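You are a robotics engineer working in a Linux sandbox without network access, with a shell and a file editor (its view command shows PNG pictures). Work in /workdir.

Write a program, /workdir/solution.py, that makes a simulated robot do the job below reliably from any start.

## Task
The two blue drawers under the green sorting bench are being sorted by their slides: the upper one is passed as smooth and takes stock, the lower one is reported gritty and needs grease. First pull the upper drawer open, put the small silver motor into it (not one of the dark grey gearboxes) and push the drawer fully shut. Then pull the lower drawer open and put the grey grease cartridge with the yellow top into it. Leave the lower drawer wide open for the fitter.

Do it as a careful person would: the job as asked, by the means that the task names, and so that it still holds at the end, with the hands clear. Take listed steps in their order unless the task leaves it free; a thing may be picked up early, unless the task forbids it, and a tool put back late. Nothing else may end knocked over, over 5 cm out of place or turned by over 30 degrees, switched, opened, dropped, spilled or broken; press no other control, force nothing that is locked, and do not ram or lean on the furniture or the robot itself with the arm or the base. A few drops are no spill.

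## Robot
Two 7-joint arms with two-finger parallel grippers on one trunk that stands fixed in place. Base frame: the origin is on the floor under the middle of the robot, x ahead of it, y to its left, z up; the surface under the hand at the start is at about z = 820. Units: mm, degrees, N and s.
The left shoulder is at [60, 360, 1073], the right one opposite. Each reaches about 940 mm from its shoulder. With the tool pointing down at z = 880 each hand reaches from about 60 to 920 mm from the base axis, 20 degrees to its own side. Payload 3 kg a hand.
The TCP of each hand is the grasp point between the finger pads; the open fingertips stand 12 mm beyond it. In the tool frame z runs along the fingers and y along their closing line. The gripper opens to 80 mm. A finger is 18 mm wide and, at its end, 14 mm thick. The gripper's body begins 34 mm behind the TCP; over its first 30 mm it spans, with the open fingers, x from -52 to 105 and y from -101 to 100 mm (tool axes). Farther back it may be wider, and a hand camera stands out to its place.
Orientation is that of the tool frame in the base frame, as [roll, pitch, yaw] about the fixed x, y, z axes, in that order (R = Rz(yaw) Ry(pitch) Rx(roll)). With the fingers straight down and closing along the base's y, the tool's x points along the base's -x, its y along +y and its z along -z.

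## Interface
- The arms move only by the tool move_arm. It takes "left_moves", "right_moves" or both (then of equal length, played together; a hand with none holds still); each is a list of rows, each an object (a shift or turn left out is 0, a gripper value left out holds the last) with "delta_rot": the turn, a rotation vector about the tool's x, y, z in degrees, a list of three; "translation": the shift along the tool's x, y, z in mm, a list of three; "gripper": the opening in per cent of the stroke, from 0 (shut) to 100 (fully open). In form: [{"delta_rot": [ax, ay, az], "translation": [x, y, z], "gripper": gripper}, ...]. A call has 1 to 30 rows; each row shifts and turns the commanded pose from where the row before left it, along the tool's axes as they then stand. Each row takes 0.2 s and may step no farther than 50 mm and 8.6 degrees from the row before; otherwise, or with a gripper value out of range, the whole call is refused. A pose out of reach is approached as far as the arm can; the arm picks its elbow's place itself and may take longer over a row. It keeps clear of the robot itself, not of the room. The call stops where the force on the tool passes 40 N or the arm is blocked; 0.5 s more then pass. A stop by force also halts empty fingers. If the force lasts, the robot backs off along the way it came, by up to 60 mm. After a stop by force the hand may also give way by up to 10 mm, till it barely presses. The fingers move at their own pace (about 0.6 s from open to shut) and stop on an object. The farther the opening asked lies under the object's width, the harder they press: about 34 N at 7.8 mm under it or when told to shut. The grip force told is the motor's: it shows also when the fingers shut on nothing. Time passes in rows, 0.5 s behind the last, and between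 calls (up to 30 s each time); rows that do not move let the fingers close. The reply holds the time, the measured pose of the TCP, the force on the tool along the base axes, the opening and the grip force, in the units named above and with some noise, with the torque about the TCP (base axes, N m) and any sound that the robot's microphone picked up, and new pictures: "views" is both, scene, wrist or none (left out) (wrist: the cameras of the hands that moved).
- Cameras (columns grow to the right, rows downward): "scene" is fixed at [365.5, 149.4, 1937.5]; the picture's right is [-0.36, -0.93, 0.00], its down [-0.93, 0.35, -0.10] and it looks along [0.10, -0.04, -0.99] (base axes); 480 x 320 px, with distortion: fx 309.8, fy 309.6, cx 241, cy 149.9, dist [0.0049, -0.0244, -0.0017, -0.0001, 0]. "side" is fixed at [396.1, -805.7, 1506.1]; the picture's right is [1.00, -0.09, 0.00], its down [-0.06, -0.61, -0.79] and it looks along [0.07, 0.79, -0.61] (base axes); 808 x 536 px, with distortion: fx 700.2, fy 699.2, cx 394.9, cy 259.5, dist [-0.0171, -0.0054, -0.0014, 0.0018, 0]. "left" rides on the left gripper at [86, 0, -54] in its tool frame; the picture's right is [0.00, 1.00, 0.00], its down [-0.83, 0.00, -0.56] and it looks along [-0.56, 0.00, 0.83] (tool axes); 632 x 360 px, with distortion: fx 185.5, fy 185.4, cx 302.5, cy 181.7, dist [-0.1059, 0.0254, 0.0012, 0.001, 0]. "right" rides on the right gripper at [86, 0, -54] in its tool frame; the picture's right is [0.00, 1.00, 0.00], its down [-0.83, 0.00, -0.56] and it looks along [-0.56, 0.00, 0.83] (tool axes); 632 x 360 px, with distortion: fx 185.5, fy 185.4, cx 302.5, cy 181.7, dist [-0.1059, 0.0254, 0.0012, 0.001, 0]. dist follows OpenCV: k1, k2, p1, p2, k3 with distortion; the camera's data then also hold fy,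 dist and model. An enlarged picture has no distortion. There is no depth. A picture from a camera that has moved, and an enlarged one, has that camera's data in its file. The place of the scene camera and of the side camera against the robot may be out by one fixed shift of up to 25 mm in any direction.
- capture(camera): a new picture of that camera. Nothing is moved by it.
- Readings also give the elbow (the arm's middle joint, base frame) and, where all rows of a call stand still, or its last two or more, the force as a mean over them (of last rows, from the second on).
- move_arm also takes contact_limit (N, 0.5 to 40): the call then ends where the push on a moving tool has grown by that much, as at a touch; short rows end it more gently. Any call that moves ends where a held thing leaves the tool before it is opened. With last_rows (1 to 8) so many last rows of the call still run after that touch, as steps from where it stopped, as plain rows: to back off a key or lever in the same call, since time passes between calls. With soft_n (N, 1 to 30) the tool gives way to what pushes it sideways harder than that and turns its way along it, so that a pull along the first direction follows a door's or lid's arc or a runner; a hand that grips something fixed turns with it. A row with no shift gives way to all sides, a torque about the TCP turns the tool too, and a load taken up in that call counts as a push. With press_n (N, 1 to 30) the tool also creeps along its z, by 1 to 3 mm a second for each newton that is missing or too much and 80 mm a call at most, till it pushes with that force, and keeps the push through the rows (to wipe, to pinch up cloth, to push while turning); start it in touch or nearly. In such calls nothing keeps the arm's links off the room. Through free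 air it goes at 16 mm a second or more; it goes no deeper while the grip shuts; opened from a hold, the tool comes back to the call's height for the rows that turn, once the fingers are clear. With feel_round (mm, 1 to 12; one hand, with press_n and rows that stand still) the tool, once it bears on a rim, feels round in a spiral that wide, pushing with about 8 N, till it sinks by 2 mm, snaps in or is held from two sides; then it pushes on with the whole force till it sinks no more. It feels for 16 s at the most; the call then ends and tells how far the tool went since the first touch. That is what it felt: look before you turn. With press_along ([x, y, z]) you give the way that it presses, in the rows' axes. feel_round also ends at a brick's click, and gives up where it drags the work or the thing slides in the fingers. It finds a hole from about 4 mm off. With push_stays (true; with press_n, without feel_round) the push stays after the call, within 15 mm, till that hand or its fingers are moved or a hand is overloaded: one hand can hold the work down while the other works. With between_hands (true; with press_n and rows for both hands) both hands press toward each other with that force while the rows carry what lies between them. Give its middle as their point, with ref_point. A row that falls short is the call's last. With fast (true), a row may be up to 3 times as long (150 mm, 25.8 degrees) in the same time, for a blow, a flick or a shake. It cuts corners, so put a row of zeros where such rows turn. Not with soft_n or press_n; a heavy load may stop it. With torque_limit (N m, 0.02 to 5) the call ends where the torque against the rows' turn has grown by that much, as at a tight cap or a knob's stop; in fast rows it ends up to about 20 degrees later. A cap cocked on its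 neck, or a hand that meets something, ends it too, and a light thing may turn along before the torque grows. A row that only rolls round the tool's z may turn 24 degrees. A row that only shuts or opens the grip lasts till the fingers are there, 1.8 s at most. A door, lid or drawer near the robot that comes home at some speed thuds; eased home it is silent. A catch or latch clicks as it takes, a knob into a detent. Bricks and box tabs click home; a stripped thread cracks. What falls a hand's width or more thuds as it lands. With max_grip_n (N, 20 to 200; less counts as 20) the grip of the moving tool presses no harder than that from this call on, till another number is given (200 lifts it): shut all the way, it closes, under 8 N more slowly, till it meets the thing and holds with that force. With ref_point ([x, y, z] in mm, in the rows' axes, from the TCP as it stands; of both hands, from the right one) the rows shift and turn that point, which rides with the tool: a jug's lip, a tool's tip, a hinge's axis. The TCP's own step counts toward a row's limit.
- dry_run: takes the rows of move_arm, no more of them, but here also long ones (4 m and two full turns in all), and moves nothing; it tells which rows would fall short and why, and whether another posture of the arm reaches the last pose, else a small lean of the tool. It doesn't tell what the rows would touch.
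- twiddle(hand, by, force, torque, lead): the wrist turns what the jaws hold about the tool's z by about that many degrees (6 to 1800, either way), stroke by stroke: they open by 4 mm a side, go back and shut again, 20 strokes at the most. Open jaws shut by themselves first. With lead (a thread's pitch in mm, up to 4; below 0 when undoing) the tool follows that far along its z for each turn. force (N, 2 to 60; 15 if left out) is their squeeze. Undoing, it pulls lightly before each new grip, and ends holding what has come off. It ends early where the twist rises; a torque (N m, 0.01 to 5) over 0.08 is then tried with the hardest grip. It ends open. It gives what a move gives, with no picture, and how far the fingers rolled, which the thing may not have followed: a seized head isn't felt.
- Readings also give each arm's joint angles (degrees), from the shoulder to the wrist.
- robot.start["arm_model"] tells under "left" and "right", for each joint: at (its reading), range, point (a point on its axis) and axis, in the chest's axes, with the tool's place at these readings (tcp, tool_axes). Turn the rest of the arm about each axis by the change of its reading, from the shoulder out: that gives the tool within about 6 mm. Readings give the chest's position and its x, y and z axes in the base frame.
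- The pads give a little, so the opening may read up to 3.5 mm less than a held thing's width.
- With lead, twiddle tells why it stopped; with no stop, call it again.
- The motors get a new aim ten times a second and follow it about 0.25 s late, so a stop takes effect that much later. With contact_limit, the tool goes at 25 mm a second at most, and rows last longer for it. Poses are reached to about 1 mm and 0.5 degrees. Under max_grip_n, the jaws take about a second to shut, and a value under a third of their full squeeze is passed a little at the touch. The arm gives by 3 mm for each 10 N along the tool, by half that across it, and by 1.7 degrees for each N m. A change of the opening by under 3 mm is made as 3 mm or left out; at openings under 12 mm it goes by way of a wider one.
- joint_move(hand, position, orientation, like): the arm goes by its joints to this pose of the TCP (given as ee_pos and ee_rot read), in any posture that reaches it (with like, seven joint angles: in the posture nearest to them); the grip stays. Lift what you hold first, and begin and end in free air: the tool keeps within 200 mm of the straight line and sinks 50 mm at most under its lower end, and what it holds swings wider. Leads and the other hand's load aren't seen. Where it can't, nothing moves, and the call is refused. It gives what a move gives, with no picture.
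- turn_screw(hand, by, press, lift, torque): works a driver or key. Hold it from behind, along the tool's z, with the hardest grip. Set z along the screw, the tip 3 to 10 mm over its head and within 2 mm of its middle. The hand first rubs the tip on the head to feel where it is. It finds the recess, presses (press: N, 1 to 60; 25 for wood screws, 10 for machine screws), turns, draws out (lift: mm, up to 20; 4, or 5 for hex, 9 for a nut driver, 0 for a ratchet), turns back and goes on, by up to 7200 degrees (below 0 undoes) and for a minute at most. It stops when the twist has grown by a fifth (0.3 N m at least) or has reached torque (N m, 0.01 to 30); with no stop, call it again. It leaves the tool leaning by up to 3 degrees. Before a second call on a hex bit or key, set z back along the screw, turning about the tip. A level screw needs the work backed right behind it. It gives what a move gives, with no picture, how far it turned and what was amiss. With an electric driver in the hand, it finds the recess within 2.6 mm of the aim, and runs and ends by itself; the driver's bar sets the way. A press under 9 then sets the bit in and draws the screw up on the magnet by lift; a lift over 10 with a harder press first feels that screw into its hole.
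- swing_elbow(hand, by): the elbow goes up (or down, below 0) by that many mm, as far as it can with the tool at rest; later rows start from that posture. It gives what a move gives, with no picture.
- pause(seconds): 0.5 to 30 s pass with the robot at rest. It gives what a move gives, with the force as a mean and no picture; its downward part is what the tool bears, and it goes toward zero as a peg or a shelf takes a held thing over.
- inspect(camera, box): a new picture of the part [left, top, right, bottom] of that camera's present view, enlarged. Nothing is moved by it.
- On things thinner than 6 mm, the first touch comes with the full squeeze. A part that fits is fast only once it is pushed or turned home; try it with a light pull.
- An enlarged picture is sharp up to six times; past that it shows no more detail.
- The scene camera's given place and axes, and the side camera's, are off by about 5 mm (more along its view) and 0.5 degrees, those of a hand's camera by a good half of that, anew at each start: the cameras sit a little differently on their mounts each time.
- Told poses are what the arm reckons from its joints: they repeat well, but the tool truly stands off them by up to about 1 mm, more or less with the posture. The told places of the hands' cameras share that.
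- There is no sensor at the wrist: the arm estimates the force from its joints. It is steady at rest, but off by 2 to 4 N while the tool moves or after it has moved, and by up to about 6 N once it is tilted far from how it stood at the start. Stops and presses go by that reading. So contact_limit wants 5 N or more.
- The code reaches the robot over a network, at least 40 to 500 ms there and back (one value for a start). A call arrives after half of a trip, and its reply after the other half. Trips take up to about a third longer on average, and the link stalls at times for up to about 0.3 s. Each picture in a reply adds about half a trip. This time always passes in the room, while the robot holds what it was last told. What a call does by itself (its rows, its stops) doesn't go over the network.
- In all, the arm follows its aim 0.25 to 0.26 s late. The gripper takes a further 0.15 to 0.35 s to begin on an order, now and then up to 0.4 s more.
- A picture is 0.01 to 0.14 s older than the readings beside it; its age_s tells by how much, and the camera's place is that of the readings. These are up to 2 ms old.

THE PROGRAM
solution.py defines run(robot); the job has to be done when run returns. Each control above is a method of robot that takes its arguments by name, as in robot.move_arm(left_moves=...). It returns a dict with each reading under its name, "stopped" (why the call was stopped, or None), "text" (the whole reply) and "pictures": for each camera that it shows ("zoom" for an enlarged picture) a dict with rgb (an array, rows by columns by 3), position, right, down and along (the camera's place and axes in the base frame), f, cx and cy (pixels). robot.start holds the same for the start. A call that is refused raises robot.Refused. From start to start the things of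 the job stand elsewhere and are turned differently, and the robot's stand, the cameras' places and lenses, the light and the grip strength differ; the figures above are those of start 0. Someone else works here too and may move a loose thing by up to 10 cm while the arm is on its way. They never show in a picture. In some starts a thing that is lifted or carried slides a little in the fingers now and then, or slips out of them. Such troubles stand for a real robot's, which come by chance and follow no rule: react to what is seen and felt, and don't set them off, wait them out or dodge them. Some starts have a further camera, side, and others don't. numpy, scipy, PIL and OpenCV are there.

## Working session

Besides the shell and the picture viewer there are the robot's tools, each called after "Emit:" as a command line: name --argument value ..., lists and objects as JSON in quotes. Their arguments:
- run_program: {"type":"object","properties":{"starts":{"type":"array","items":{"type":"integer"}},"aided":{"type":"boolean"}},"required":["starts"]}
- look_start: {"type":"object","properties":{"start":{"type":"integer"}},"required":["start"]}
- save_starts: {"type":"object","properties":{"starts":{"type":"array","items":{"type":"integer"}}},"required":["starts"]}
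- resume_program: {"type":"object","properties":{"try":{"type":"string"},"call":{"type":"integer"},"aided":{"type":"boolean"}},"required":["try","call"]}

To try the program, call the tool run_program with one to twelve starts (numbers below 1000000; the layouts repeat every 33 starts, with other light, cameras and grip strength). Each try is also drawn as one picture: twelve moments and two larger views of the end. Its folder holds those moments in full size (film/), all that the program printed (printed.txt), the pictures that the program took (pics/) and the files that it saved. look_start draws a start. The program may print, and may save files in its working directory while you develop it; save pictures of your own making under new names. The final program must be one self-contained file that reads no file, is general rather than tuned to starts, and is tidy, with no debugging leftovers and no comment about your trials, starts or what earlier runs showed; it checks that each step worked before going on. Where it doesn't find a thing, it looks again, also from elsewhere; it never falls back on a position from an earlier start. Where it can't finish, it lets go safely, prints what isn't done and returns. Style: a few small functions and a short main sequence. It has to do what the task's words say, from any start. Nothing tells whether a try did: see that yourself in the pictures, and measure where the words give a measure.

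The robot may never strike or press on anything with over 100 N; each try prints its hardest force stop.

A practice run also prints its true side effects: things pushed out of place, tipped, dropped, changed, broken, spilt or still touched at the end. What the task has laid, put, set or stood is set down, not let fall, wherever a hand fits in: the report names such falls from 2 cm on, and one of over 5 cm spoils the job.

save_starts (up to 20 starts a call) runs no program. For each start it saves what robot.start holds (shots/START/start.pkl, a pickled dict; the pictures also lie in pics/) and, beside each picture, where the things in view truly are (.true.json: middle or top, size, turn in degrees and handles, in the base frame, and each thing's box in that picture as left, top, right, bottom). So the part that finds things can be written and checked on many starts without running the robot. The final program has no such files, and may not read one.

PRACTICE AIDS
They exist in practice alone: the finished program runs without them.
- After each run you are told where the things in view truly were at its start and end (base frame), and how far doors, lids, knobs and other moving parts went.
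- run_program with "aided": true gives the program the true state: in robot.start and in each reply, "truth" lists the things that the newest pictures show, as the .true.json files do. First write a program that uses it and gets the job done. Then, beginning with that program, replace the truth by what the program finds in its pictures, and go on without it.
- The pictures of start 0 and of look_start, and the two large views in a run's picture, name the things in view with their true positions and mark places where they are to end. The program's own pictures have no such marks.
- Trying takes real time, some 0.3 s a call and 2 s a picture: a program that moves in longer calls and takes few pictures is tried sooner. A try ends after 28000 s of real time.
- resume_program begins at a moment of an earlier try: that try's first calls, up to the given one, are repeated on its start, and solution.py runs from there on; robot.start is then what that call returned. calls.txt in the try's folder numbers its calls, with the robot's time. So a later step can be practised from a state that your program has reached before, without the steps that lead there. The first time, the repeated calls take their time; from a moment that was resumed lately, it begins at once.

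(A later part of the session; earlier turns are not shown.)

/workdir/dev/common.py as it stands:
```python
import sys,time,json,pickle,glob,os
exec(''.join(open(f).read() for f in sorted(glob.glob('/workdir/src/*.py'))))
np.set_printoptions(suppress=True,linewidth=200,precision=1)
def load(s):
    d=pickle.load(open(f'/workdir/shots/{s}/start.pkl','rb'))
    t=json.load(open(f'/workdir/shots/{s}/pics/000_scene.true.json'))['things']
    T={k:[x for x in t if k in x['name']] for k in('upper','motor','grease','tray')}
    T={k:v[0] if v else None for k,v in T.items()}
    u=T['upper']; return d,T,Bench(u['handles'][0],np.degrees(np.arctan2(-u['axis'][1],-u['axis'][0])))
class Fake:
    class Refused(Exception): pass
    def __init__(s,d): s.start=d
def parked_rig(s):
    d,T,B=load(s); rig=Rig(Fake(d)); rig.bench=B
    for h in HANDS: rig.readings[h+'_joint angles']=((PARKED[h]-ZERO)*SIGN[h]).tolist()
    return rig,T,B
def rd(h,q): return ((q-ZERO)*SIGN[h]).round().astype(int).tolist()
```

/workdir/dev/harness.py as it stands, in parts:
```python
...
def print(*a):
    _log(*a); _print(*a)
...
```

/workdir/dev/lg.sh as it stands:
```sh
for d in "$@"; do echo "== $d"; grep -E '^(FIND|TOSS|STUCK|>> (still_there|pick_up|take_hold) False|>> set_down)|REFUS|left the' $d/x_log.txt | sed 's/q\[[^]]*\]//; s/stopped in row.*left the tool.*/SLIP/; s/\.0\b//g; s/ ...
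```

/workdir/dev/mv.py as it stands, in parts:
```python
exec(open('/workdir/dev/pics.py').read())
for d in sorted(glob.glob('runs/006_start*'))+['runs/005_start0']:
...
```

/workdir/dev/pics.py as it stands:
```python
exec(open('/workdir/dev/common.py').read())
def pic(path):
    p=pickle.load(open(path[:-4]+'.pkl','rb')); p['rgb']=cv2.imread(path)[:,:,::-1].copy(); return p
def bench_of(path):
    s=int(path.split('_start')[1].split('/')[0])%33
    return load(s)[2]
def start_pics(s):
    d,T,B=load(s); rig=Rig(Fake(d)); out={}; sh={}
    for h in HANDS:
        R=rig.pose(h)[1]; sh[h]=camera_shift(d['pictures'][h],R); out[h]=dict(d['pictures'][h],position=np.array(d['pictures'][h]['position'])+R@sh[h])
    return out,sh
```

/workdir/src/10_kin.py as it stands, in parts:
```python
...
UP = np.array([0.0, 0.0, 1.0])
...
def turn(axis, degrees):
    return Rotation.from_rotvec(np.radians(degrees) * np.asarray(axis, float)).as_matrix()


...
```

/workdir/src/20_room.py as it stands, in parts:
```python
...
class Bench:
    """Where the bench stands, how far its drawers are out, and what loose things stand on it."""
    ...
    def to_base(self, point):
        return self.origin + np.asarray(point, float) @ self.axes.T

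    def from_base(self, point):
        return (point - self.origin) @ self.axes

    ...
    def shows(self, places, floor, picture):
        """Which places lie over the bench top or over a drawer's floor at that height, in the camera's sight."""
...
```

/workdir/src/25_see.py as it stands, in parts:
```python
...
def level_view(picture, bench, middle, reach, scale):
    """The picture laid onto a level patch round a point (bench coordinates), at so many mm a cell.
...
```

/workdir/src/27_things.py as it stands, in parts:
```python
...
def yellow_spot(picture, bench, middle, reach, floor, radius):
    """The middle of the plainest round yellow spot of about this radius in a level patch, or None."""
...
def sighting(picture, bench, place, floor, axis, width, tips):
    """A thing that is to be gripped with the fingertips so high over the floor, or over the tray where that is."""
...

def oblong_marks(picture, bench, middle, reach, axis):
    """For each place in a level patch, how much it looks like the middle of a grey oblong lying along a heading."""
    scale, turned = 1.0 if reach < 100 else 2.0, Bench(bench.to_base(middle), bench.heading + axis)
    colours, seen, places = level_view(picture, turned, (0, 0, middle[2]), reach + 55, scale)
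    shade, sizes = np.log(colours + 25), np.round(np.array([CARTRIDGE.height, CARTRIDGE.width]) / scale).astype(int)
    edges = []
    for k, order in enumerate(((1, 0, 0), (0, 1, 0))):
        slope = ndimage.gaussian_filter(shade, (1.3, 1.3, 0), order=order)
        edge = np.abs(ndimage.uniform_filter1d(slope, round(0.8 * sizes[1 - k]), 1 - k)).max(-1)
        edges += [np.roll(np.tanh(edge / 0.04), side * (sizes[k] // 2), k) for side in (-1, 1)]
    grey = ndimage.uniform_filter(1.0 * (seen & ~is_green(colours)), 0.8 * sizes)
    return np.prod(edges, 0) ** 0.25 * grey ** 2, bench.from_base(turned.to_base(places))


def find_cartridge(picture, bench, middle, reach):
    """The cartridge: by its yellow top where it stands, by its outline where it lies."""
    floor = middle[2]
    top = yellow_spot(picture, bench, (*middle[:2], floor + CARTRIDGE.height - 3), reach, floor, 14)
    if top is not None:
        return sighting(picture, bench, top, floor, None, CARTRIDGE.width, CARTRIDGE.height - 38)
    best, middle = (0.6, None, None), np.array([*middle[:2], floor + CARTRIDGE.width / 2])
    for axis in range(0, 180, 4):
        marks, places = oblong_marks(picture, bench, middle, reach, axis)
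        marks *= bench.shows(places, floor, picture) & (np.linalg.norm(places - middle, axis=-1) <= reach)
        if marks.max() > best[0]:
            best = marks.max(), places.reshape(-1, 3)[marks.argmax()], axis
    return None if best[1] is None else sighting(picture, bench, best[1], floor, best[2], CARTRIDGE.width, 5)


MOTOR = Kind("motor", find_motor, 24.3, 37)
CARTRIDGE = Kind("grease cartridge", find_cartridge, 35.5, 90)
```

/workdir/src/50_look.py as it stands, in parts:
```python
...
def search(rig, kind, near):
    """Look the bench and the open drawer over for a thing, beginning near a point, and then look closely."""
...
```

Emit:
run_program --starts '[33,34,35,36,37,38,39,40,41,42,43,44]' --aided true

```text
start 33: the program ran to its end; ended at 382 s after 211 calls; force stops 0; side effects: none; picture: runs/010_start33/film.png
truly, at the start (base frame, mm): sorting bench upper drawer middle [842.0, 130.0, 680.0], slid to 0.0 (shut 0.0, open 416.0); pinion motor middle [879.0, -159.0, 841.0], turned 176.0 degrees; sorting bench second drawer middle [842.0, 130.0, 547.0], slid to 0.0 (shut 0.0, open 416.0); grease cartridge middle [838.0, 154.0, 865.0], turned -98.0 degrees; parts tray middle [860.0, -76.0, 828.0], turned -90.0 degrees
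truly, at the end (base frame, mm): sorting bench upper drawer middle [842.0, 130.0, 680.0], slid to 0.0 (shut 0.0, open 416.0); pinion motor middle [800.0, 126.0, 665.0], turned -147.0 degrees; sorting bench second drawer middle [437.0, 130.0, 547.0], slid to 404.7 (shut 0.0, open 416.0); grease cartridge middle [433.0, 128.0, 559.0], turned -115.0 degrees; sorting bench second drawer floor top [515.0, 130.0, 514.0], turned -90.0 degrees
truly, parts that move: sorting bench upper drawer slides from 0 (shut) to 416 (open) mm: 0 at the start, 0 to 335.9 on the way, 0 at the end; sorting bench second drawer slides from 0 (shut) to 416 (open) mm: 0 at the start, 0 to 404.8 on the way, 404.7 at the end

start 34: the program ran to its end; ended at 335 s after 184 calls; force stops 0; side effects: none; picture: runs/010_start34/film.png
truly, at the start (base frame, mm): sorting bench upper drawer middle [786.0, 263.0, 680.0], slid to 0.0 (shut 0.0, open 416.0); pinion motor middle [866.0, 31.0, 841.0], turned -149.0 degrees; sorting bench second drawer middle [786.0, 263.0, 547.0], slid to 0.0 (shut 0.0, open 416.0); grease cartridge middle [697.0, 425.0, 865.0], turned -3.0 degrees; brass pulley middle [439.0, 498.0, 831.0], turned 138.0 degrees; brass pulley middle [473.0, 530.0, 831.0], turned 58.0 degrees; brass pulley middle [504.0, 561.0, 831.0], turned -90.0 degrees; parts bin middle [460.0, 573.0, 855.0], turned -45.0 degrees; brass pulley middle [445.0, 555.0, 831.0], turned -39.0 degrees; brass pulley middle [412.0, 528.0, 831.0], turned 52.0 degrees; brass pulley middle [476.0, 590.0, 831.0], turned -172.0 degrees; brass pulley middle [508.0, 620.0, 831.0], turned 153.0 degrees; brass pulley middle [384.0, 554.0, 831.0], turned -112.0 degrees; brass pulley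 middle [414.0, 585.0, 831.0], turned -66.0 degrees; brass pulley middle [446.0, 615.0, 831.0], turned 134.0 degrees; brass pulley middle [478.0, 649.0, 831.0], turned -69.0 degrees
truly, at the end (base frame, mm): sorting bench upper drawer middle [786.0, 263.0, 680.0], slid to -0.0 (shut 0.0, open 416.0); pinion motor middle [860.0, 113.0, 659.0], turned -78.0 degrees; sorting bench second drawer middle [501.0, -23.0, 547.0], slid to 404.0 (shut 0.0, open 416.0); grease cartridge middle [697.0, 425.0, 865.0], turned -3.0 degrees; sorting bench second drawer floor top [556.0, 33.0, 514.0], turned -45.0 degrees
truly, parts that move: sorting bench upper drawer slides from 0 (shut) to 416 (open) mm: 0 at the start, 0 to 334.8 on the way, -0 at the end; sorting bench second drawer slides from 0 (shut) to 416 (open) mm: 0 at the start, 0 to 404 on the way, 404 at the end
Stopped, since the grease cartridge is out of reach. Not done: put the grease cartridge into it.

start 35: the program ran to its end; ended at 396 s after 213 calls; force stops 0; side effects: none; picture: runs/010_start35/film.png
truly, at the start (base frame, mm): sorting bench upper drawer middle [842.0, 30.0, 680.0], slid to 0.0 (shut 0.0, open 416.0); pinion motor middle [730.0, -191.0, 841.0], turned 166.0 degrees; sorting bench second drawer middle [842.0, 30.0, 547.0], slid to 0.0 (shut 0.0, open 416.0); grease cartridge middle [885.0, 113.0, 865.0], turned 33.0 degrees; parts tray middle [802.0, -100.0, 828.0], turned -90.0 degrees; brass pulley middle [765.0, 482.0, 831.0], turned 7.0 degrees
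truly, at the end (base frame, mm): sorting bench upper drawer middle [842.0, 30.0, 680.0], slid to -0.0 (shut 0.0, open 416.0); pinion motor middle [800.0, 24.0, 665.0], turned -165.0 degrees; sorting bench second drawer middle [436.0, 30.0, 547.0], slid to 405.5 (shut 0.0, open 416.0); grease cartridge middle [434.0, 22.0, 559.0], turned 9.0 degrees; sorting bench second drawer floor top [514.0, 30.0, 514.0], turned -90.0 degrees
truly, parts that move: sorting bench upper drawer slides from 0 (shut) to 416 (open) mm: 0 at the start, 0 to 337.3 on the way, -0 at the end; sorting bench second drawer slides from 0 (shut) to 416 (open) mm: 0 at the start, 0 to 405.5 on the way, 405.5 at the end

start 36: the program ran to its end; ended at 280 s after 145 calls; force stops 0; side effects: none; picture: runs/010_start36/film.png
truly, at the start (base frame, mm): sorting bench upper drawer middle [786.0, 122.0, 680.0], slid to 0.0 (shut 0.0, open 416.0); pinion motor middle [889.0, 79.0, 841.0], turned -57.0 degrees; sorting bench second drawer middle [786.0, 122.0, 547.0], slid to 0.0 (shut 0.0, open 416.0); grease cartridge middle [682.0, 288.0, 865.0], turned 95.0 degrees; brass pulley middle [439.0, 356.0, 831.0], turned 138.0 degrees; brass pulley middle [473.0, 389.0, 831.0], turned 58.0 degrees; parts tray middle [837.0, 96.0, 828.0], turned -45.0 degrees; brass pulley middle [504.0, 420.0, 831.0], turned -90.0 degrees; brass pulley middle [412.0, 387.0, 831.0], turned 52.0 degrees; parts bin middle [460.0, 431.0, 855.0], turned -45.0 degrees; brass pulley middle [445.0, 414.0, 831.0], turned -39.0 degrees; brass pulley middle [535.0, 449.0, 831.0], turned 97.0 degrees
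truly, at the end (base frame, mm): sorting bench upper drawer middle [786.0, 122.0, 680.0], slid to -0.0 (shut 0.0, open 416.0); pinion motor middle [758.0, 91.0, 665.0], turned -86.0 degrees; sorting bench second drawer middle [502.0, -163.0, 547.0], slid to 401.8 (shut 0.0, open 416.0); grease cartridge middle [499.0, -169.0, 559.0], turned 52.0 degrees; sorting bench second drawer floor top [557.0, -107.0, 514.0], turned -45.0 degrees
truly, parts that move: sorting bench upper drawer slides from 0 (shut) to 416 (open) mm: 0 at the start, 0 to 334.7 on the way, -0 at the end; sorting bench second drawer slides from 0 (shut) to 416 (open) mm: 0 at the start, 0 to 401.8 on the way, 401.8 at the end

start 37: the program ran to its end; ended at 295 s after 146 calls; force stops 0; side effects: none; picture: runs/010_start37/film.png
truly, at the start (base frame, mm): sorting bench upper drawer middle [716.0, 192.0, 680.0], slid to 0.0 (shut 0.0, open 416.0); pinion motor middle [883.0, 106.0, 841.0], turned 141.0 degrees; sorting bench second drawer middle [716.0, 192.0, 547.0], slid to 0.0 (shut 0.0, open 416.0); grease cartridge middle [714.0, 232.0, 865.0], turned -134.0 degrees; brass pulley middle [369.0, 427.0, 831.0], turned 138.0 degrees; brass pulley middle [342.0, 457.0, 831.0], turned 52.0 degrees; parts bin middle [389.0, 502.0, 855.0], turned -45.0 degrees; brass pulley middle [374.0, 485.0, 831.0], turned -39.0 degrees; brass pulley middle [405.0, 519.0, 831.0], turned -172.0 degrees; brass pulley middle [314.0, 483.0, 831.0], turned -112.0 degrees; brass pulley middle [437.0, 549.0, 831.0], turned 153.0 degrees; brass pulley middle [343.0, 515.0, 831.0], turned -66.0 degrees; brass pulley middle [376.0, 545.0, 831.0], turned 134.0 degrees; brass pulley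 middle [407.0, 579.0, 831.0], turned -69.0 degrees
truly, at the end (base frame, mm): sorting bench upper drawer middle [716.0, 192.0, 680.0], slid to 0.0 (shut 0.0, open 416.0); pinion motor middle [683.0, 169.0, 665.0], turned 111.0 degrees; sorting bench second drawer middle [430.0, -93.0, 547.0], slid to 403.4 (shut 0.0, open 416.0); grease cartridge middle [419.0, -93.0, 559.0], turned -176.0 degrees; sorting bench second drawer floor top [486.0, -38.0, 514.0], turned -45.0 degrees
truly, parts that move: sorting bench upper drawer slides from 0 (shut) to 416 (open) mm: 0 at the start, 0 to 335 on the way, 0 at the end; sorting bench second drawer slides from 0 (shut) to 416 (open) mm: 0 at the start, 0 to 403.4 on the way, 403.4 at the end

start 38: the program ran to its end; ended at 346 s after 155 calls; force stops 0; side effects: none; picture: runs/010_start38/film.png
truly, at the start (base frame, mm): sorting bench upper drawer middle [716.0, 404.0, 680.0], slid to 0.0 (shut 0.0, open 416.0); pinion motor middle [907.0, 284.0, 841.0], turned -149.0 degrees; sorting bench second drawer middle [716.0, 404.0, 547.0], slid to 0.0 (shut 0.0, open 416.0); grease cartridge middle [549.0, 281.0, 865.0], turned -55.0 degrees; brass pulley middle [368.0, 639.0, 831.0], turned 138.0 degrees; brass pulley middle [402.0, 672.0, 831.0], turned 58.0 degrees; brass pulley middle [342.0, 669.0, 831.0], turned 52.0 degrees; brass pulley middle [433.0, 702.0, 831.0], turned -90.0 degrees; brass pulley middle [374.0, 697.0, 831.0], turned -39.0 degrees; parts bin middle [389.0, 714.0, 855.0], turned -45.0 degrees; brass pulley middle [314.0, 695.0, 831.0], turned -112.0 degrees; brass pulley middle [464.0, 732.0, 831.0], turned 97.0 degrees; brass pulley middle [405.0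, 731.0, 831.0], turned -172.0 degrees; brass pulley middle [343.0, 727.0, 831.0], turned -66.0 degrees; brass pulley middle [437.0, 761.0, 831.0], turned 153.0 degrees; brass pulley middle [376.0, 757.0, 831.0], turned 134.0 degrees
truly, at the end (base frame, mm): sorting bench upper drawer middle [716.0, 404.0, 680.0], slid to 0.0 (shut 0.0, open 416.0); pinion motor middle [725.0, 335.0, 665.0], turned -175.0 degrees; sorting bench second drawer middle [431.0, 120.0, 547.0], slid to 402.3 (shut 0.0, open 416.0); grease cartridge middle [425.0, 116.0, 559.0], turned -81.0 degrees; sorting bench second drawer floor top [486.0, 175.0, 514.0], turned -45.0 degrees
truly, parts that move: sorting bench upper drawer slides from 0 (shut) to 416 (open) mm: 0 at the start, 0 to 335.2 on the way, 0 at the end; sorting bench second drawer slides from 0 (shut) to 416 (open) mm: 0 at the start, 0 to 402.3 on the way, 402.3 at the end

start 39: the program ran to its end; ended at 322 s after 142 calls; force stops 0; side effects: none; picture: runs/010_start39/film.png
truly, at the start (base frame, mm): sorting bench upper drawer middle [857.0, 192.0, 680.0], slid to 0.0 (shut 0.0, open 416.0); pinion motor middle [909.0, 199.0, 841.0], turned 93.0 degrees; sorting bench second drawer middle [857.0, 192.0, 547.0], slid to 0.0 (shut 0.0, open 416.0); grease cartridge middle [780.0, 346.0, 865.0], turned 147.0 degrees; brass pulley middle [544.0, 460.0, 831.0], turned 58.0 degrees; brass pulley middle [515.0, 485.0, 831.0], turned -39.0 degrees; parts bin middle [530.0, 502.0, 855.0], turned -45.0 degrees; brass pulley middle [575.0, 490.0, 831.0], turned -90.0 degrees; brass pulley middle [484.0, 515.0, 831.0], turned -66.0 degrees; brass pulley middle [547.0, 519.0, 831.0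], turned -172.0 degrees; brass pulley middle [606.0, 519.0, 831.0], turned 97.0 degrees; brass pulley middle [517.0, 545.0, 831.0], turned 134.0 degrees; brass pulley middle [579.0, 549.0, 831.0], turned 153.0 degrees; brass pulley middle [548.0, 579.0, 831.0], turned -69.0 degrees
truly, at the end (base frame, mm): sorting bench upper drawer middle [857.0, 192.0, 680.0], slid to 0.0 (shut 0.0, open 416.0); pinion motor middle [827.0, 164.0, 665.0], turned 66.0 degrees; sorting bench second drawer middle [572.0, -93.0, 547.0], slid to 402.7 (shut 0.0, open 416.0); grease cartridge middle [569.0, -96.0, 559.0], turned 106.0 degrees; sorting bench second drawer floor top [627.0, -37.0, 514.0], turned -45.0 degrees
truly, parts that move: sorting bench upper drawer slides from 0 (shut) to 416 (open) mm: 0 at the start, 0 to 333 on the way, 0 at the end; sorting bench second drawer slides from 0 (shut) to 416 (open) mm: 0 at the start, 0 to 402.7 on the way, 402.7 at the end

start 40: the program ran to its end; ended at 349 s after 172 calls; force stops 0; side effects: none; picture: runs/010_start40/film.png
truly, at the start (base frame, mm): sorting bench upper drawer middle [842.0, 30.0, 680.0], slid to 0.0 (shut 0.0, open 416.0); pinion motor middle [877.0, -188.0, 841.0], turned -33.0 degrees; sorting bench second drawer middle [842.0, 30.0, 547.0], slid to 0.0 (shut 0.0, open 416.0); grease cartridge middle [875.0, 237.0, 865.0], turned 31.0 degrees; parts tray middle [901.0, -100.0, 828.0], turned -90.0 degrees; brass pulley middle [763.0, 441.0, 831.0], turned 93.0 degrees; brass pulley middle [765.0, 482.0, 831.0], turned 7.0 degrees; brass pulley middle [809.0, 441.0, 831.0], turned 13.0 degrees
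truly, at the end (base frame, mm): sorting bench upper drawer middle [842.0, 30.0, 680.0], slid to 0.0 (shut 0.0, open 416.0); pinion motor middle [805.0, 27.0, 665.0], turned 6.0 degrees; sorting bench second drawer middle [437.0, 30.0, 547.0], slid to 404.8 (shut 0.0, open 416.0); grease cartridge middle [875.0, 237.0, 865.0], turned 31.0 degrees; sorting bench second drawer floor top [515.0, 30.0, 514.0], turned -90.0 degrees
truly, parts that move: sorting bench upper drawer slides from 0 (shut) to 416 (open) mm: 0 at the start, 0 to 337.3 on the way, 0 at the end; sorting bench second drawer slides from 0 (shut) to 416 (open) mm: 0 at the start, 0 to 404.8 on the way, 404.8 at the end
Stopped, since the grease cartridge is out of reach. Not done: put the grease cartridge into it.

start 41: the program ran to its end; ended at 284 s after 163 calls; force stops 0; side effects: none; picture: runs/010_start41/film.png
truly, at the start (base frame, mm): sorting bench upper drawer middle [786.0, 192.0, 680.0], slid to 0.0 (shut 0.0, open 416.0); pinion motor middle [784.0, 129.0, 841.0], turned -168.0 degrees; sorting bench second drawer middle [786.0, 192.0, 547.0], slid to 0.0 (shut 0.0, open 416.0); grease cartridge middle [576.0, 194.0, 865.0], turned -86.0 degrees; brass pulley middle [439.0, 427.0, 831.0], turned 138.0 degrees; brass pulley middle [473.0, 460.0, 831.0], turned 58.0 degrees; brass pulley middle [504.0, 490.0, 831.0], turned -90.0 degrees; brass pulley middle [412.0, 457.0, 831.0], turned 52.0 degrees; parts bin middle [460.0, 502.0, 855.0], turned -45.0 degrees; brass pulley middle [445.0, 485.0, 831.0], turned -39.0 degrees; brass pulley middle [535.0, 520.0, 831.0], turned 97.0 degrees; brass pulley middle [476.0, 519.0, 831.0], turned -172.0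 degrees; brass pulley middle [384.0, 483.0, 831.0], turned -112.0 degrees; brass pulley middle [414.0, 515.0, 831.0], turned -66.0 degrees; brass pulley middle [508.0, 549.0, 831.0], turned 153.0 degrees; brass pulley middle [446.0, 545.0, 831.0], turned 134.0 degrees
truly, at the end (base frame, mm): sorting bench upper drawer middle [786.0, 192.0, 680.0], slid to -0.0 (shut 0.0, open 416.0); pinion motor middle [758.0, 163.0, 665.0], turned 120.0 degrees; sorting bench second drawer middle [501.0, -93.0, 547.0], slid to 402.8 (shut 0.0, open 416.0); grease cartridge middle [496.0, -92.0, 559.0], turned -116.0 degrees; sorting bench second drawer floor top [557.0, -37.0, 514.0], turned -45.0 degrees
truly, parts that move: sorting bench upper drawer slides from 0 (shut) to 416 (open) mm: 0 at the start, 0 to 334 on the way, -0 at the end; sorting bench second drawer slides from 0 (shut) to 416 (open) mm: 0 at the start, 0 to 402.8 on the way, 402.8 at the end

start 42: the program ran to its end; ended at 534 s after 208 calls; force stops 0; side effects: none; picture: runs/010_start42/film.png
truly, at the start (base frame, mm): sorting bench upper drawer middle [892.0, 369.0, 680.0], slid to 0.0 (shut 0.0, open 416.0); pinion motor middle [907.0, 207.0, 841.0], turned 51.0 degrees; sorting bench second drawer middle [892.0, 369.0, 547.0], slid to 0.0 (shut 0.0, open 416.0); grease cartridge middle [833.0, 380.0, 865.0], turned 134.0 degrees
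truly, at the end (base frame, mm): sorting bench upper drawer middle [892.0, 369.0, 680.0], slid to -0.0 (shut 0.0, open 416.0); pinion motor middle [871.0, 341.0, 665.0], turned 12.0 degrees; sorting bench second drawer middle [892.0, 369.0, 547.0], slid to 0.0 (shut 0.0, open 416.0); grease cartridge middle [833.0, 380.0, 865.0], turned 134.0 degrees
truly, parts that move: sorting bench upper drawer slides from 0 (shut) to 416 (open) mm: 0 at the start, 0 to 333.9 on the way, -0 at the end; sorting bench second drawer slides from 0 (shut) to 416 (open) mm: 0 at the start, 0 to 0 on the way, 0 at the end
Stopped, since the drawer stays out by -2 mm. Not done: shut the upper drawer; open the lower drawer wide; put the grease cartridge into it.

start 43: the program ran to its end; ended at 259 s after 145 calls; force stops 0; side effects: none; picture: runs/010_start43/film.png
truly, at the start (base frame, mm): sorting bench upper drawer middle [786.0, 263.0, 680.0], slid to 0.0 (shut 0.0, open 416.0); pinion motor middle [801.0, 83.0, 841.0], turned -124.0 degrees; sorting bench second drawer middle [786.0, 263.0, 547.0], slid to 0.0 (shut 0.0, open 416.0); grease cartridge middle [547.0, 281.0, 865.0], turned -29.0 degrees; brass pulley middle [439.0, 498.0, 831.0], turned 138.0 degrees; brass pulley middle [473.0, 530.0, 831.0], turned 58.0 degrees; brass pulley middle [413.0, 528.0, 831.0], turned 52.0 degrees; brass pulley middle [445.0, 555.0, 831.0], turned -39.0 degrees; parts bin middle [460.0, 573.0, 855.0], turned -45.0 degrees; brass pulley middle [504.0, 561.0, 831.0], turned -90.0 degrees; brass pulley middle [384.0, 554.0, 831.0], turned -112.0 degrees; brass pulley middle [476.0, 589.0, 831.0], turned -172.0 degrees; brass pulley middle [535.0,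 590.0, 831.0], turned 97.0 degrees; brass pulley middle [414.0, 585.0, 831.0], turned -66.0 degrees; brass pulley middle [446.0, 615.0, 831.0], turned 134.0 degrees; brass pulley middle [508.0, 619.0, 831.0], turned 153.0 degrees
truly, at the end (base frame, mm): sorting bench upper drawer middle [786.0, 263.0, 680.0], slid to 0.0 (shut 0.0, open 416.0); pinion motor middle [757.0, 233.0, 665.0], turned -143.0 degrees; sorting bench second drawer middle [502.0, -21.0, 547.0], slid to 402.0 (shut 0.0, open 416.0); grease cartridge middle [495.0, -28.0, 559.0], turned -62.0 degrees; sorting bench second drawer floor top [557.0, 34.0, 514.0], turned -45.0 degrees
truly, parts that move: sorting bench upper drawer slides from 0 (shut) to 416 (open) mm: 0 at the start, 0 to 337.3 on the way, 0 at the end; sorting bench second drawer slides from 0 (shut) to 416 (open) mm: 0 at the start, 0 to 402 on the way, 402 at the end

start 44: the program ran to its end; ended at 217 s after 118 calls; force stops 0; side effects: none; picture: runs/010_start44/film.png
truly, at the start (base frame, mm): sorting bench upper drawer middle [822.0, 298.0, 680.0], slid to 0.0 (shut 0.0, open 416.0); pinion motor middle [937.0, 235.0, 841.0], turned 133.0 degrees; sorting bench second drawer middle [822.0, 298.0, 547.0], slid to 0.0 (shut 0.0, open 416.0); grease cartridge middle [697.0, 481.0, 865.0], turned 86.0 degrees; brass pulley middle [475.0, 533.0, 831.0], turned 138.0 degrees; brass pulley middle [508.0, 566.0, 831.0], turned 58.0 degrees; brass pulley middle [448.0, 563.0, 831.0], turned 52.0 degrees; brass pulley middle [480.0, 591.0, 831.0], turned -39.0 degrees; parts bin middle [495.0, 608.0, 855.0], turned -45.0 degrees; brass pulley middle [539.0, 596.0, 831.0], turned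 -90.0 degrees; brass pulley middle [420.0, 589.0, 831.0], turned -112.0 degrees; brass pulley middle [512.0, 625.0, 831.0], turned -172.0 degrees; brass pulley middle [449.0, 621.0, 831.0], turned -66.0 degrees; brass pulley middle [570.0, 626.0, 831.0], turned 97.0 degrees; brass pulley middle [482.0, 651.0, 831.0], turned 134.0 degrees; brass pulley middle [543.0, 655.0, 831.0], turned 153.0 degrees
truly, at the end (base frame, mm): sorting bench upper drawer middle [822.0, 298.0, 680.0], slid to 0.0 (shut 0.0, open 416.0); pinion motor middle [794.0, 273.0, 665.0], turned 108.0 degrees; sorting bench second drawer middle [535.0, 12.0, 547.0], slid to 404.8 (shut 0.0, open 416.0); grease cartridge middle [697.0, 481.0, 865.0], turned 86.0 degrees; sorting bench second drawer floor top [591.0, 67.0, 514.0], turned -45.0 degrees
truly, parts that move: sorting bench upper drawer slides from 0 (shut) to 416 (open) mm: 0 at the start, 0 to 337.3 on the way, 0 at the end; sorting bench second drawer slides from 0 (shut) to 416 (open) mm: 0 at the start, 0 to 404.8 on the way, 404.8 at the end
Stopped, since the grease cartridge is out of reach. Not done: put the grease cartridge into it.
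```

```bash
cd /workdir; for s in 34 40 44; do sh dev/lg.sh runs/010_start$s | tail -4; done; sed 's/q\[[^]]*\]//' runs/010_start42/x_log.txt | grep -E -B1 'shift_drawer|take_hold' | grep -v '^--' | grep -v '>> shift' | cut -c1-120 | head -24
```

```text
FIND 018_grease_230 [150,-40,820] -> ([13.3,-184.1,825],820,96) true ([284.1,178.4,865],0,-48,314) 1.4s
FIND 019_grease_50 [13,-184,820] -> None true ([284.1,178.4,865],0,-48,317.9) 0.7s
FIND 020_grease_230 [400,-40,820] -> ([253,-215,837.5],822,0) true ([284.1,178.4,865],0,-48,323.1) 1.7s
FIND 021_grease_50 [253,-215,820] -> ([249,-217,837.5],822,0) true ([284.1,178.4,865],0,-48,328.1) 0.8s
FIND handle 0 0 0.84 [-1,2,704]
FIND handle 1 404.6 0.3 [-405,1,570]
FIND 010_grease_230 [150,-40,820] -> ([235,-209,837.5],822,0) true ([264.6,210.2,865],0,31,326.5) 1.5s
FIND 011_grease_50 [235,-209,820] -> ([264.5,-196,837.5],822,88) true ([264.6,210.2,865],0,31,341.2) 0.8s
FIND handle 0 0 0.86 [3,-1,704]
FIND handle 1 404.5 0.61 [-402,0,570]
FIND 010_grease_230 [150,-40,820] -> ([273,-171,837.5],822,0) true ([272.6,217.3,865],0,41,206.2) 1.5s
FIND 011_grease_50 [273,-171,820] -> ([280.2,-216.6,837.5],822,4) true ([272.6,217.3,865],0,41,209.7) 0.8s
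    29.5 move_ l b[0.5, 0.6, 703.9] F[-1, 2, 4] w10.9 g27.0 
>> take_hold True
    36.4 move_ l b[-333.6, 0.2, 704.1] F[9, 0, 4] w10.9 g26.3 
   132.2 move_ l b[-333.8, 0.7, 704.1] F[0, 3, 4] w10.8 g27.2 
>> take_hold True
   139.3 move_ l b[-8.9, 1.1, 704.2] F[-11, 6, 5] w10.8 g26.7 
   146.2 move_ l b[0.2, 1.0, 703.9] F[-19, 10, 8] w10.8 g26.7 
   151.3 move_ l b[7.4, -1.0, 702.6] F[-2, 3, 5] w10.8 g27.4  stopped in row 21 (left hand): the force on the tool chang
   155.6 move_ l b[15.7, -0.9, 702.5] F[-1, 2, 3] w0.0 g20.3  stopped in row 17 (left hand): the held thing left the too
   162.5 move_ l b[20.1, -0.9, 702.2] F[-21, 9, 8] w0.0 g20.3 
   189.1 move_ l b[1.7, 0.2, 704.1] F[0, 1, 4] w10.9 g27.4 
>> take_hold True
   190.5 move_ l b[1.6, 0.3, 704.1] F[9, -3, 4] w10.9 g27.3 
   197.4 move_ l b[1.7, 0.2, 704.1] F[-16, 7, 9] w10.9 g27.0 
   202.1 move_ l b[20.3, -0.2, 704.2] F[-2, 1, 4] w0.0 g21.0  stopped in row 20 (left hand): the held thing left the too
   207.7 move_ l b[20.3, 0.2, 704.4] F[-2, 3, 5] w0.0 g21.9  stopped in row 24 (left hand): the force on the tool change
   234.1 move_ l b[1.7, -0.7, 704.2] F[0, 3, 5] w10.9 g27.1 
>> take_hold True
   235.4 move_ l b[1.7, -0.7, 704.2] F[9, -2, 4] w10.9 g26.8 
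   242.4 move_ l b[1.7, -0.6, 704.2] F[-16, 9, 10] w10.9 g27.0 
   247.5 move_ l b[10.7, -0.2, 703.1] F[3, 3, 3] w0.0 g20.5  stopped in row 21 (left hand): the force on the tool change
   254.5 move_ l b[18.1, -0.5, 703.8] F[-10, 4, 5] w0.0 g21.4 
   259.4 move_ l b[20.2, -0.2, 703.1] F[-2, 3, 3] w0.0 g20.8  stopped in row 20 (left hand): the force on the tool chang
   285.4 move_ l b[2.2, 0.1, 704.0] F[0, 2, 6] w10.8 g27.2 
```

```bash
cd /workdir && grep -H -E 'left the tool|thud|REFUSED|still_there False|pick_up False' runs/010_start*/x_log.txt | sed 's/q\[[^]]*\]//; s/runs.010_start//; s/.x_log.txt//; s/stopped in row.*left the tool.*/SLIP/' | cut -c1-110; grep -h 'FIND handle' runs/010_start*/x_log.txt | awk '{printf "%s:%s/%s%s%s  ", $3,$4,$5,$6,$7}'
```

```text
34:    89.8 move_ l b[-142.9, -0.9, 777.1] F[-2, 0, 1] w0.0 g30.3  SLIP
34:>> pick_up False
34:>> pick_up False
34:>> pick_up False
34:>> pick_up False
35:   216.6 move_ l b[0.6, -0.5, 703.3] F[-6, -1, -4] w10.9 g40.2  heard: thud stopped in row 24 (left hand): 
41:    73.2 move_ l b[-86.6, -8.1, 875.2] F[1, 0, 0] w0.4 g0.0  heard: thud SLIP
41:   154.4 move_ r b[-0.5, 0.4, 703.2] F[-2, -1, 0] w10.9 g29.8  heard: thud stopped in row 24 (right hand): 
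42:   155.6 move_ l b[15.7, -0.9, 702.5] F[-1, 2, 3] w0.0 g20.3  SLIP
42:>> shift_drawer SLIP
42:   202.1 move_ l b[20.3, -0.2, 704.2] F[-2, 1, 4] w0.0 g21.0  SLIP
42:>> shift_drawer SLIP
42:   354.3 move_ l b[15.9, -0.2, 703.8] F[-1, 3, 4] w0.0 g20.9  SLIP
42:>> shift_drawer SLIP
42:   512.6 move_ l b[20.2, 0.9, 704.1] F[-1, 1, 4] w0.0 g21.0  SLIP
42:>> shift_drawer SLIP
43:   133.1 move_ r b[-0.5, -0.1, 703.6] F[-7, -4, 0] w10.9 g25.7  heard: thud stopped in row 18 (right hand):
0:336.2/0.57[-334.0,0.0,  0:0.0/0.7[-1.0,1.0,  1:403.7/0.33[-400.0,2.0,  0:334.7/0.7[-331.0,1.0,  0:0.0/0.88[3.0,2.0,  1:403.9/0.55[-404.0,-5.0,  0:337.2/0.6[-338.0,6.0,  0:0.0/0.84[2.0,2.0,  1:405.4/0.35[-405.0,3.0,  0:334.4/0.59[-334.0,5.0,  0:0.0/0.86[1.0,2.0,  1:401.7/0.59[-402.0,0.0,  0:335.1/0.56[-330.0,-11.0,  0:0.0/0.91[3.0,-4.0,  1:403.9/0.51[-398.0,-8.0,  0:335.3/0.6[-334.0,-3.0,  0:0.0/0.91[1.0,0.0,  1:402.1/0.55[-400.0,-4.0,  0:333.1/0.59[-332.0,3.0,  0:0.0/0.85[3.0,0.0,  1:402.6/0.54[-405.0,2.0,  0:337.0/0.59[-338.0,1.0,  0:0.0/0.84[-1.0,2.0,  1:404.6/0.3[-405.0,1.0,  0:334.2/0.56[-331.0,-3.0,  0:0.0/0.87[2.0,-2.0,  1:402.8/0.53[-401.0,-3.0,  0:334.0/0.54[-333.0,-2.0,  0:337.4/0.59[-334.0,-2.0,  0:0.0/0.76[4.0,0.0,  1:402.5/0.48[-399.0,-2.0,  0:336.7/0.66[-335.0,0.0,  0:0.0/0.86[3.0,-1.0,  1:404.5/0.61[-402.0,0.0,  
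```

```bash
cd /workdir && cat > dev/fr.py <<'EOF'
import glob,re,sys
for d in sorted(glob.glob('runs/0[01][0-9]_start*')):
    if int(d[5:8])<int(sys.argv[1]): continue
    try: L=open(d+'/x_log.txt').read().split('\n')
    except: continue
    out=[]
    for i,l in enumerate(L):
        if l.startswith(('>> take_hold True','held True')):
            g=lambda s:(float(re.search(r'F\[(-?\d+)',s)[1]),float(re.search(r' g([\d.]+)',s)[1]),float(re.search(r'b\[(-?[\d.]+)',s)[1]),float(re.search(r', ([\d.]+)\] F',s)[1]))
            a,b=g(L[i-1]),g(L[i+1]); out.append(f"{'U' if a[3]>680 else 'L'}{b[0]-a[0]:+.0f}")
    if out: print(d[5:].replace('_start',':'),f'g{a[1]:.0f}',*out[:4],end=' | ')
EOF
python3 dev/fr.py 5; echo; sh dev/lg.sh runs/010_start34 | sed -n 7,22p; sed 's/q\[[^]]*\]//' runs/010_start34/x_log.txt | grep -B6 -m2 'pick_up False' | cut -c1-130
```

```text
006:14 g26 U+11 U-9 L+9 L+11 | 006:17 g30 U+10 U-12 L+10 | 006:18 g27 U+15 U-13 L+10 L+13 | 006:2 g31 U+11 U+12 U+13 U-11 | 006:22 g44 U+8 U-6 L+14 L+14 | 006:28 g21 U+9 U-11 L+13 L+12 | 006:5 g21 U+16 U-17 L+8 L+10 | 006:9 g26 U+14 U-13 L+9 L+10 | 008:22 g44 U+10 U-9 L+17 L+14 | 009:55 g23 U+8 U-8 L+10 | 010:33 g35 U+11 U+14 U+9 U-13 | 010:34 g44 U+13 U-12 L+10 | 010:35 g40 U+9 U+11 U+9 U-8 | 010:36 g42 U+14 U-11 L+15 | 010:37 g26 U+13 U-11 L+18 | 010:38 g36 U+11 U-7 L+16 L+16 | 010:39 g31 U+18 U-18 L+14 | 010:40 g42 U+10 U+6 U-6 U-9 | 010:41 g30 U+17 U-15 L+14 | 010:42 g27 U+10 U-11 U+9 U+9 | 010:43 g26 U+10 U-9 L+17 | 010:44 g27 U+12 U-10 L+13 | 
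    89.8 move_ l b[-142.9,-0.9,777.1] F[-2,0,1] w0 g30.3  SLIP
>> set_down False
FIND 006_motor_230 [-167,0,648] -> ([-160,-168.5,651],648,300) true ([-153.8,-160.5,659],90,-123,100.4) 0.2s
FIND 007_motor_50 [-160,-169,648] -> ([-158.6,-167.5,651],648,300) true ([-153.8,-160.5,659],90,-123,103.6) 0.2s
FIND handle 0 0 0.88 [3,2,704]
FIND handle 1 403.9 0.55 [-404,-5,570]
FIND 010_grease_230 [150,-40,820] -> ([148.8,-215.3,837.5],822,176) true ([284.1,178.4,865],0,-48,204.8) 1.6s
FIND 011_grease_50 [149,-215,820] -> ([175.3,-201.4,837.5],822,92) true ([284.1,178.4,865],0,-48,218) 0.8s
>> pick_up False
FIND 012_grease_230 [150,-240,820] -> ([243,-45,837.5],822,0) true ([284.1,178.4,865],0,-48,243.6) 1.6s
FIND 013_grease_50 [243,-45,820] -> ([247,-82,837.5],822,0) true ([284.1,178.4,865],0,-48,247.2) 0.8s
>> pick_up False
FIND 014_grease_230 [150,-40,820] -> ([262.6,-52.9,837.5],822,88) true ([284.1,178.4,865],0,-48,268) 1.4s
FIND 015_grease_50 [263,-53,820] -> ([250.6,-37.9,837.5],822,0) true ([284.1,178.4,865],0,-48,272.8) 0.7s
>> pick_up False
FIND 016_grease_230 [150,-40,820] -> ([262.6,-52.9,837.5],822,88) true ([284.1,178.4,865],0,-48,291) 1.3s
>> still_there True
   234.4 move_ l b[175.1, -191.5, 870.0] F[0, 0, 1] w65.6 g0.0 
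   236.4 move_ l b[175.5, -201.7, 852.1] F[0, 0, 0] w65.6 g0.0 
   238.2 move_ l b[175.5, -201.8, 852.3] F[0, 0, 0] w0.0 g34.0 
   239.9 move_ l b[175.5, -201.8, 852.2] F[0, 0, 0] w65.9 g0.0 
   241.3 move_ l b[175.0, -180.5, 890.8] F[-1, 0, -1] w65.9 g0.0 
>> pick_up False
--
>> still_there True
   259.1 move_ l b[242.6, -82.1, 869.9] F[-2, 1, 1] w65.9 g0.1 
   261.1 move_ l b[247.2, -82.5, 851.8] F[-2, 0, 1] w65.9 g0.1 
   262.9 move_ l b[247.0, -82.6, 851.6] F[-1, 0, 0] w0.0 g32.0 
   264.5 move_ l b[247.0, -82.6, 851.6] F[-1, 1, 0] w65.6 g0.1 
   265.9 move_ l b[237.5, -81.6, 895.4] F[-2, 1, -1] w65.6 g0.0 
>> pick_up False
```

```bash
cd /workdir && cat > dev/ly.py <<'EOF'
exec(open('/workdir/dev/pics.py').read())
def cases(pat='runs/0*_start*/x_[0-9][0-9][0-9]_*_*.png'):
    for f in sorted(glob.glob(pat)):
        p=pic(f)
        if not p.get('truth') or 'middle' not in p: continue
        B=Bench(*p['bench'][:2]); B.out=p['bench'][2]; t=p['truth']
        yield f[5:-4].replace('_start',':').replace('/x_',' '),p,B,np.array(p['middle'],float),p['reach'],B.from_base(np.array(t['centre'])),t['tilt'],t['yaw']-B.heading-90
def old():
    for f in sorted(glob.glob('runs/006_start18/x_over1_grease*.png')+glob.glob('runs/006_start22/x_over1_grease*.png')):
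        p=pic(f); B=bench_of(f); t=p['truth']['grease']; c=B.from_base(np.array(t['centre'])); B.out=[0,405]
        yield f[5:-4][:30]+' grease',p,B,np.array([c[0]+10,c[1]-10,820 if c[2]>800 else 514]),50 if f.count('grease')==2 else 230,c,t['tilt'],t['yaw']-B.heading-90
EOF
cat > dev/l1.py <<'EOF'
exec(open('/workdir/dev/ly.py').read())
ims=[]
for n,p,B,m,r,c,tilt,ax in list(cases('runs/008*/x_0*_grease_*.png'))+list(old()):
    if tilt<60: continue
    T=Bench(B.to_base(c),B.heading+ax); col,seen,_=level_view(p,T,(0,0,m[2]+17.75),(65,40),0.5)
    sh=np.log(col+25); g=sh.mean(-1); im=np.clip((g-np.median(g))*300+128,0,255).astype(np.uint8); im=cv2.cvtColor(im,cv2.COLOR_GRAY2BGR)
    for a in(-45,45):
        for b in(-17.75,17.75): cv2.circle(im,(int(80+2*b),int(130+2*a)),1,(0,0,255),-1)
    ims.append(im)
cv2.imwrite('dev/t.png',np.vstack([np.hstack(ims[:7]),np.hstack(ims[7:14])]))
EOF
python3 dev/l1.py
```

```text
(no output)
```

View /workdir/dev/t.png

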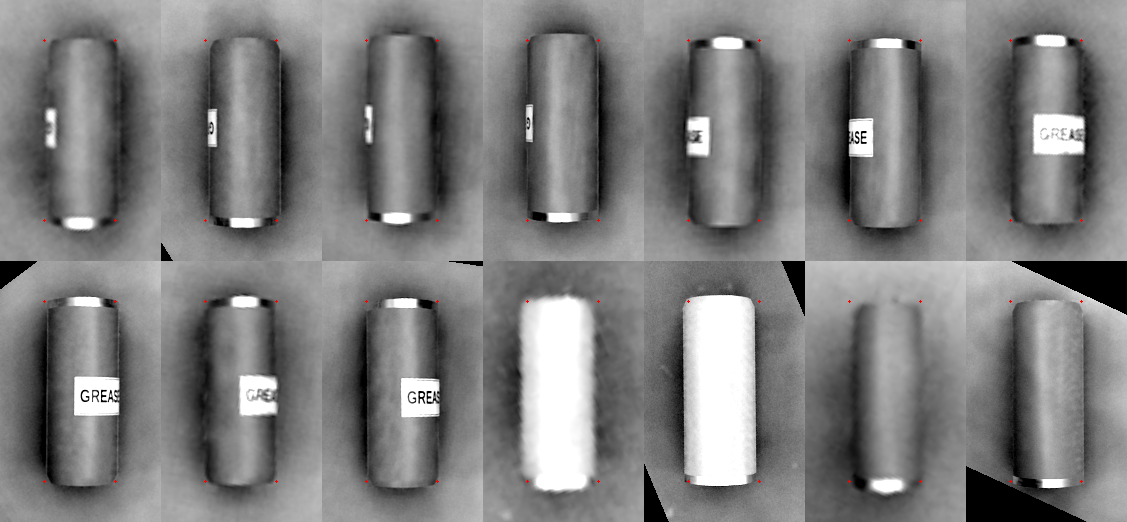

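```bash
cd /workdir && python3 - <<'EOF'
s=open('src/27_things.py').read()
a=s.index('def oblong_marks('); b=s.index('MOTOR = Kind')
s=s[:a]+'''def oblong_marks(picture, bench, middle, reach, axis):
    """For each place in a level patch, how much a lying cartridge along a heading stands out there from its shadow."""
    scale, turned = 1.0 if reach < 100 else 2.0, Bench(bench.to_base(middle), bench.heading + axis)
    colours, seen, places = level_view(picture, turned, (0, 0, middle[2]), reach + 55, scale)
    shade = np.where(seen, np.log(colours.min(-1) + 25), np.log(colours[seen].min(-1) + 25).mean())

    def means(size, *offsets):
        mean = ndimage.uniform_filter(shade, np.round(np.divide(size, scale)))
        return np.array([np.roll(mean, np.round(np.divide(offset, scale)).astype(int), (0, 1)) for offset in offsets])

    sides = (means((26, 18), (-27, 0), (27, 0), (-27, 0), (27, 0))
             - means((26, 5), (-27, -20), (27, -20), (-27, 20), (27, 20)))
    ends = means((6, 18), (-40, 0), (40, 0)) - means((6, 18), (-50, 0), (50, 0))
    marks = np.maximum(np.vstack([sides, ends + 0.01]), 1e-3)
    return ndimage.minimum_filter(seen, 20 // scale) / (1 / marks).mean(0), bench.from_base(turned.to_base(places))


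def find_cartridge(picture, bench, middle, reach):
    """The cartridge: by its yellow top where it stands, by its outline where it lies."""
    floor = middle[2]
    top = yellow_spot(picture, bench, (*middle[:2], floor + CARTRIDGE.height - 3), reach + 70, floor, 14)
    if top is not None:
        return sighting(picture, bench, top, floor, None, CARTRIDGE.width, CARTRIDGE.height - 38)
    best, middle = (0.08, None, None), np.array([*middle[:2], floor + CARTRIDGE.width / 2])
    for axis in range(0, 180, 4):
        marks, places = oblong_marks(picture, bench, middle, reach, axis)
        marks *= bench.shows(places, floor, picture) & (np.linalg.norm(places - middle, axis=-1) <= reach)
        if marks.max() > best[0]:
            best = marks.max(), places.reshape(-1, 3)[marks.argmax()], axis
    return None if best[1] is None else sighting(picture, bench, best[1], floor, best[2], CARTRIDGE.width, 5)


'''+s[b:]
s=s.replace('20 // scale','int(20 / scale)').replace('np.round(np.divide(size, scale)))','np.round(np.divide(size, scale)).astype(int))')
open('src/27_things.py','w').write(s)
EOF
cat > dev/l2.py <<'EOF'
exec(open('/workdir/dev/ly.py').read())
def best(p,B,m,r):
    b=(0,None,None); fl=m[2]; m=np.array([*m[:2],fl+17.75])
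    for ax in range(0,180,4):
        k,pl=oblong_marks(p,B,m,r,ax); k*=B.shows(pl,fl,p)&(np.linalg.norm(pl-m,axis=-1)<=r)
        if k.max()>b[0]: b=k.max(),pl.reshape(-1,3)[k.argmax()],ax
    return b
neg=[]
for n,p,B,m,r,c,tilt,ax in list(cases())+list(old()):
    lying='grease' in n and tilt>60
    if not lying and (r<100 and 'grease' not in n or len(sys.argv)>1): continue
    s,pl,a=best(p,B,m,r)
    if lying: print(n,'%.2f'%s,((pl-c)@turn(UP,ax))[:2].round(),round((a-ax+90)%180-90))
    else: neg.append((round(float(s),3),n,pl.round().astype(int).tolist(),a,c.round().astype(int).tolist()))
print(len(neg))
for x in sorted(neg)[::-1][:22]: print(*x)
EOF
time python3 dev/l2.py
```

```text
008:22 015_grease_230 0.22 [3. 2.] -2
008:22 016_grease_50 0.22 [3. 2.] -2
008:22 017_grease_230 0.20 [1. 0.] -1
008:22 018_grease_50 0.30 [-0.  0.] -1
008:22 019_grease_230 0.26 [-0.  0.] 0
008:22 020_grease_50 0.29 [-1. -1.] 0
008:22 021_grease_230 0.29 [-3.  0.] 0
008:22 022_grease_50 0.27 [-2. -0.] 0
008:22 023_grease_230 0.23 [-1. -2.] 2
008:22 024_grease_50 0.30 [-1. -1.] 2
006_start18/x_over1_grease grease 0.72 [ 1. -1.] 1
006_start18/x_over1_grease_gre grease 0.81 [ 0. -2.] 1
006_start22/x_over1_grease grease 0.29 [ 70. -94.] 59
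006_start22/x_over1_grease_gre grease 0.20 [2. 2.] 3
118
0.498 010:37 004_motor_230 [273, -198, 838] 28 [293, -179, 841]
0.497 010:40 004_motor_230 [239, -215, 838] 172 [267, -215, 841]
0.438 008:22 003_motor_230 [203, -216, 838] 172 [231, -216, 841]
0.407 009:55 004_motor_230 [205, -216, 838] 172 [232, -216, 841]
0.385 010:38 004_motor_230 [282, -196, 838] 100 [285, -220, 841]
0.378 010:41 004_motor_230 [206, -16, 838] 56 [186, -44, 841]
0.368 010:43 004_motor_230 [147, -159, 838] 152 [117, -138, 841]
0.349 010:36 004_motor_230 [294, -76, 838] 60 [275, -101, 841]
0.34 010:39 001_grease_230 [268, -9, 838] 100 [286, 165, 865]
0.338 010:44 001_grease_230 [328, 262, 838] 12 [273, 217, 865]
0.333 010:39 004_motor_230 [296, -11, 838] 48 [274, -31, 841]
0.329 008:22 007_motor_230 [113, -108, 838] 44 [88, -137, 837]
0.326 010:44 004_motor_230 [287, -104, 838] 60 [270, -126, 841]
0.315 010:41 001_grease_230 [43, 156, 838] 128 [85, 149, 865]
0.312 010:35 004_motor_230 [183, -209, 838] 0 [119, -218, 841]
0.308 010:40 001_grease_230 [341, 252, 838] 32 [265, 210, 865]
0.299 010:42 004_motor_230 [156, -153, 838] 136 [127, -124, 841]
0.295 010:34 001_grease_230 [89, 311, 838] 172 [284, 178, 865]
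0.289 010:38 010_grease_230 [17, 76, 838] 100 [28, 29, 865]
0.288 008:22 005_motor_230 [202, -219, 838] 4 [231, -218, 841]
0.285 010:43 001_grease_230 [32, 217, 838] 96 [78, 182, 865]
0.284 010:33 001_grease_230 [58, 318, 838] 168 [228, 27, 865]
real	1m41.152s
user	1m40.240s
sys	0m1.040s
```

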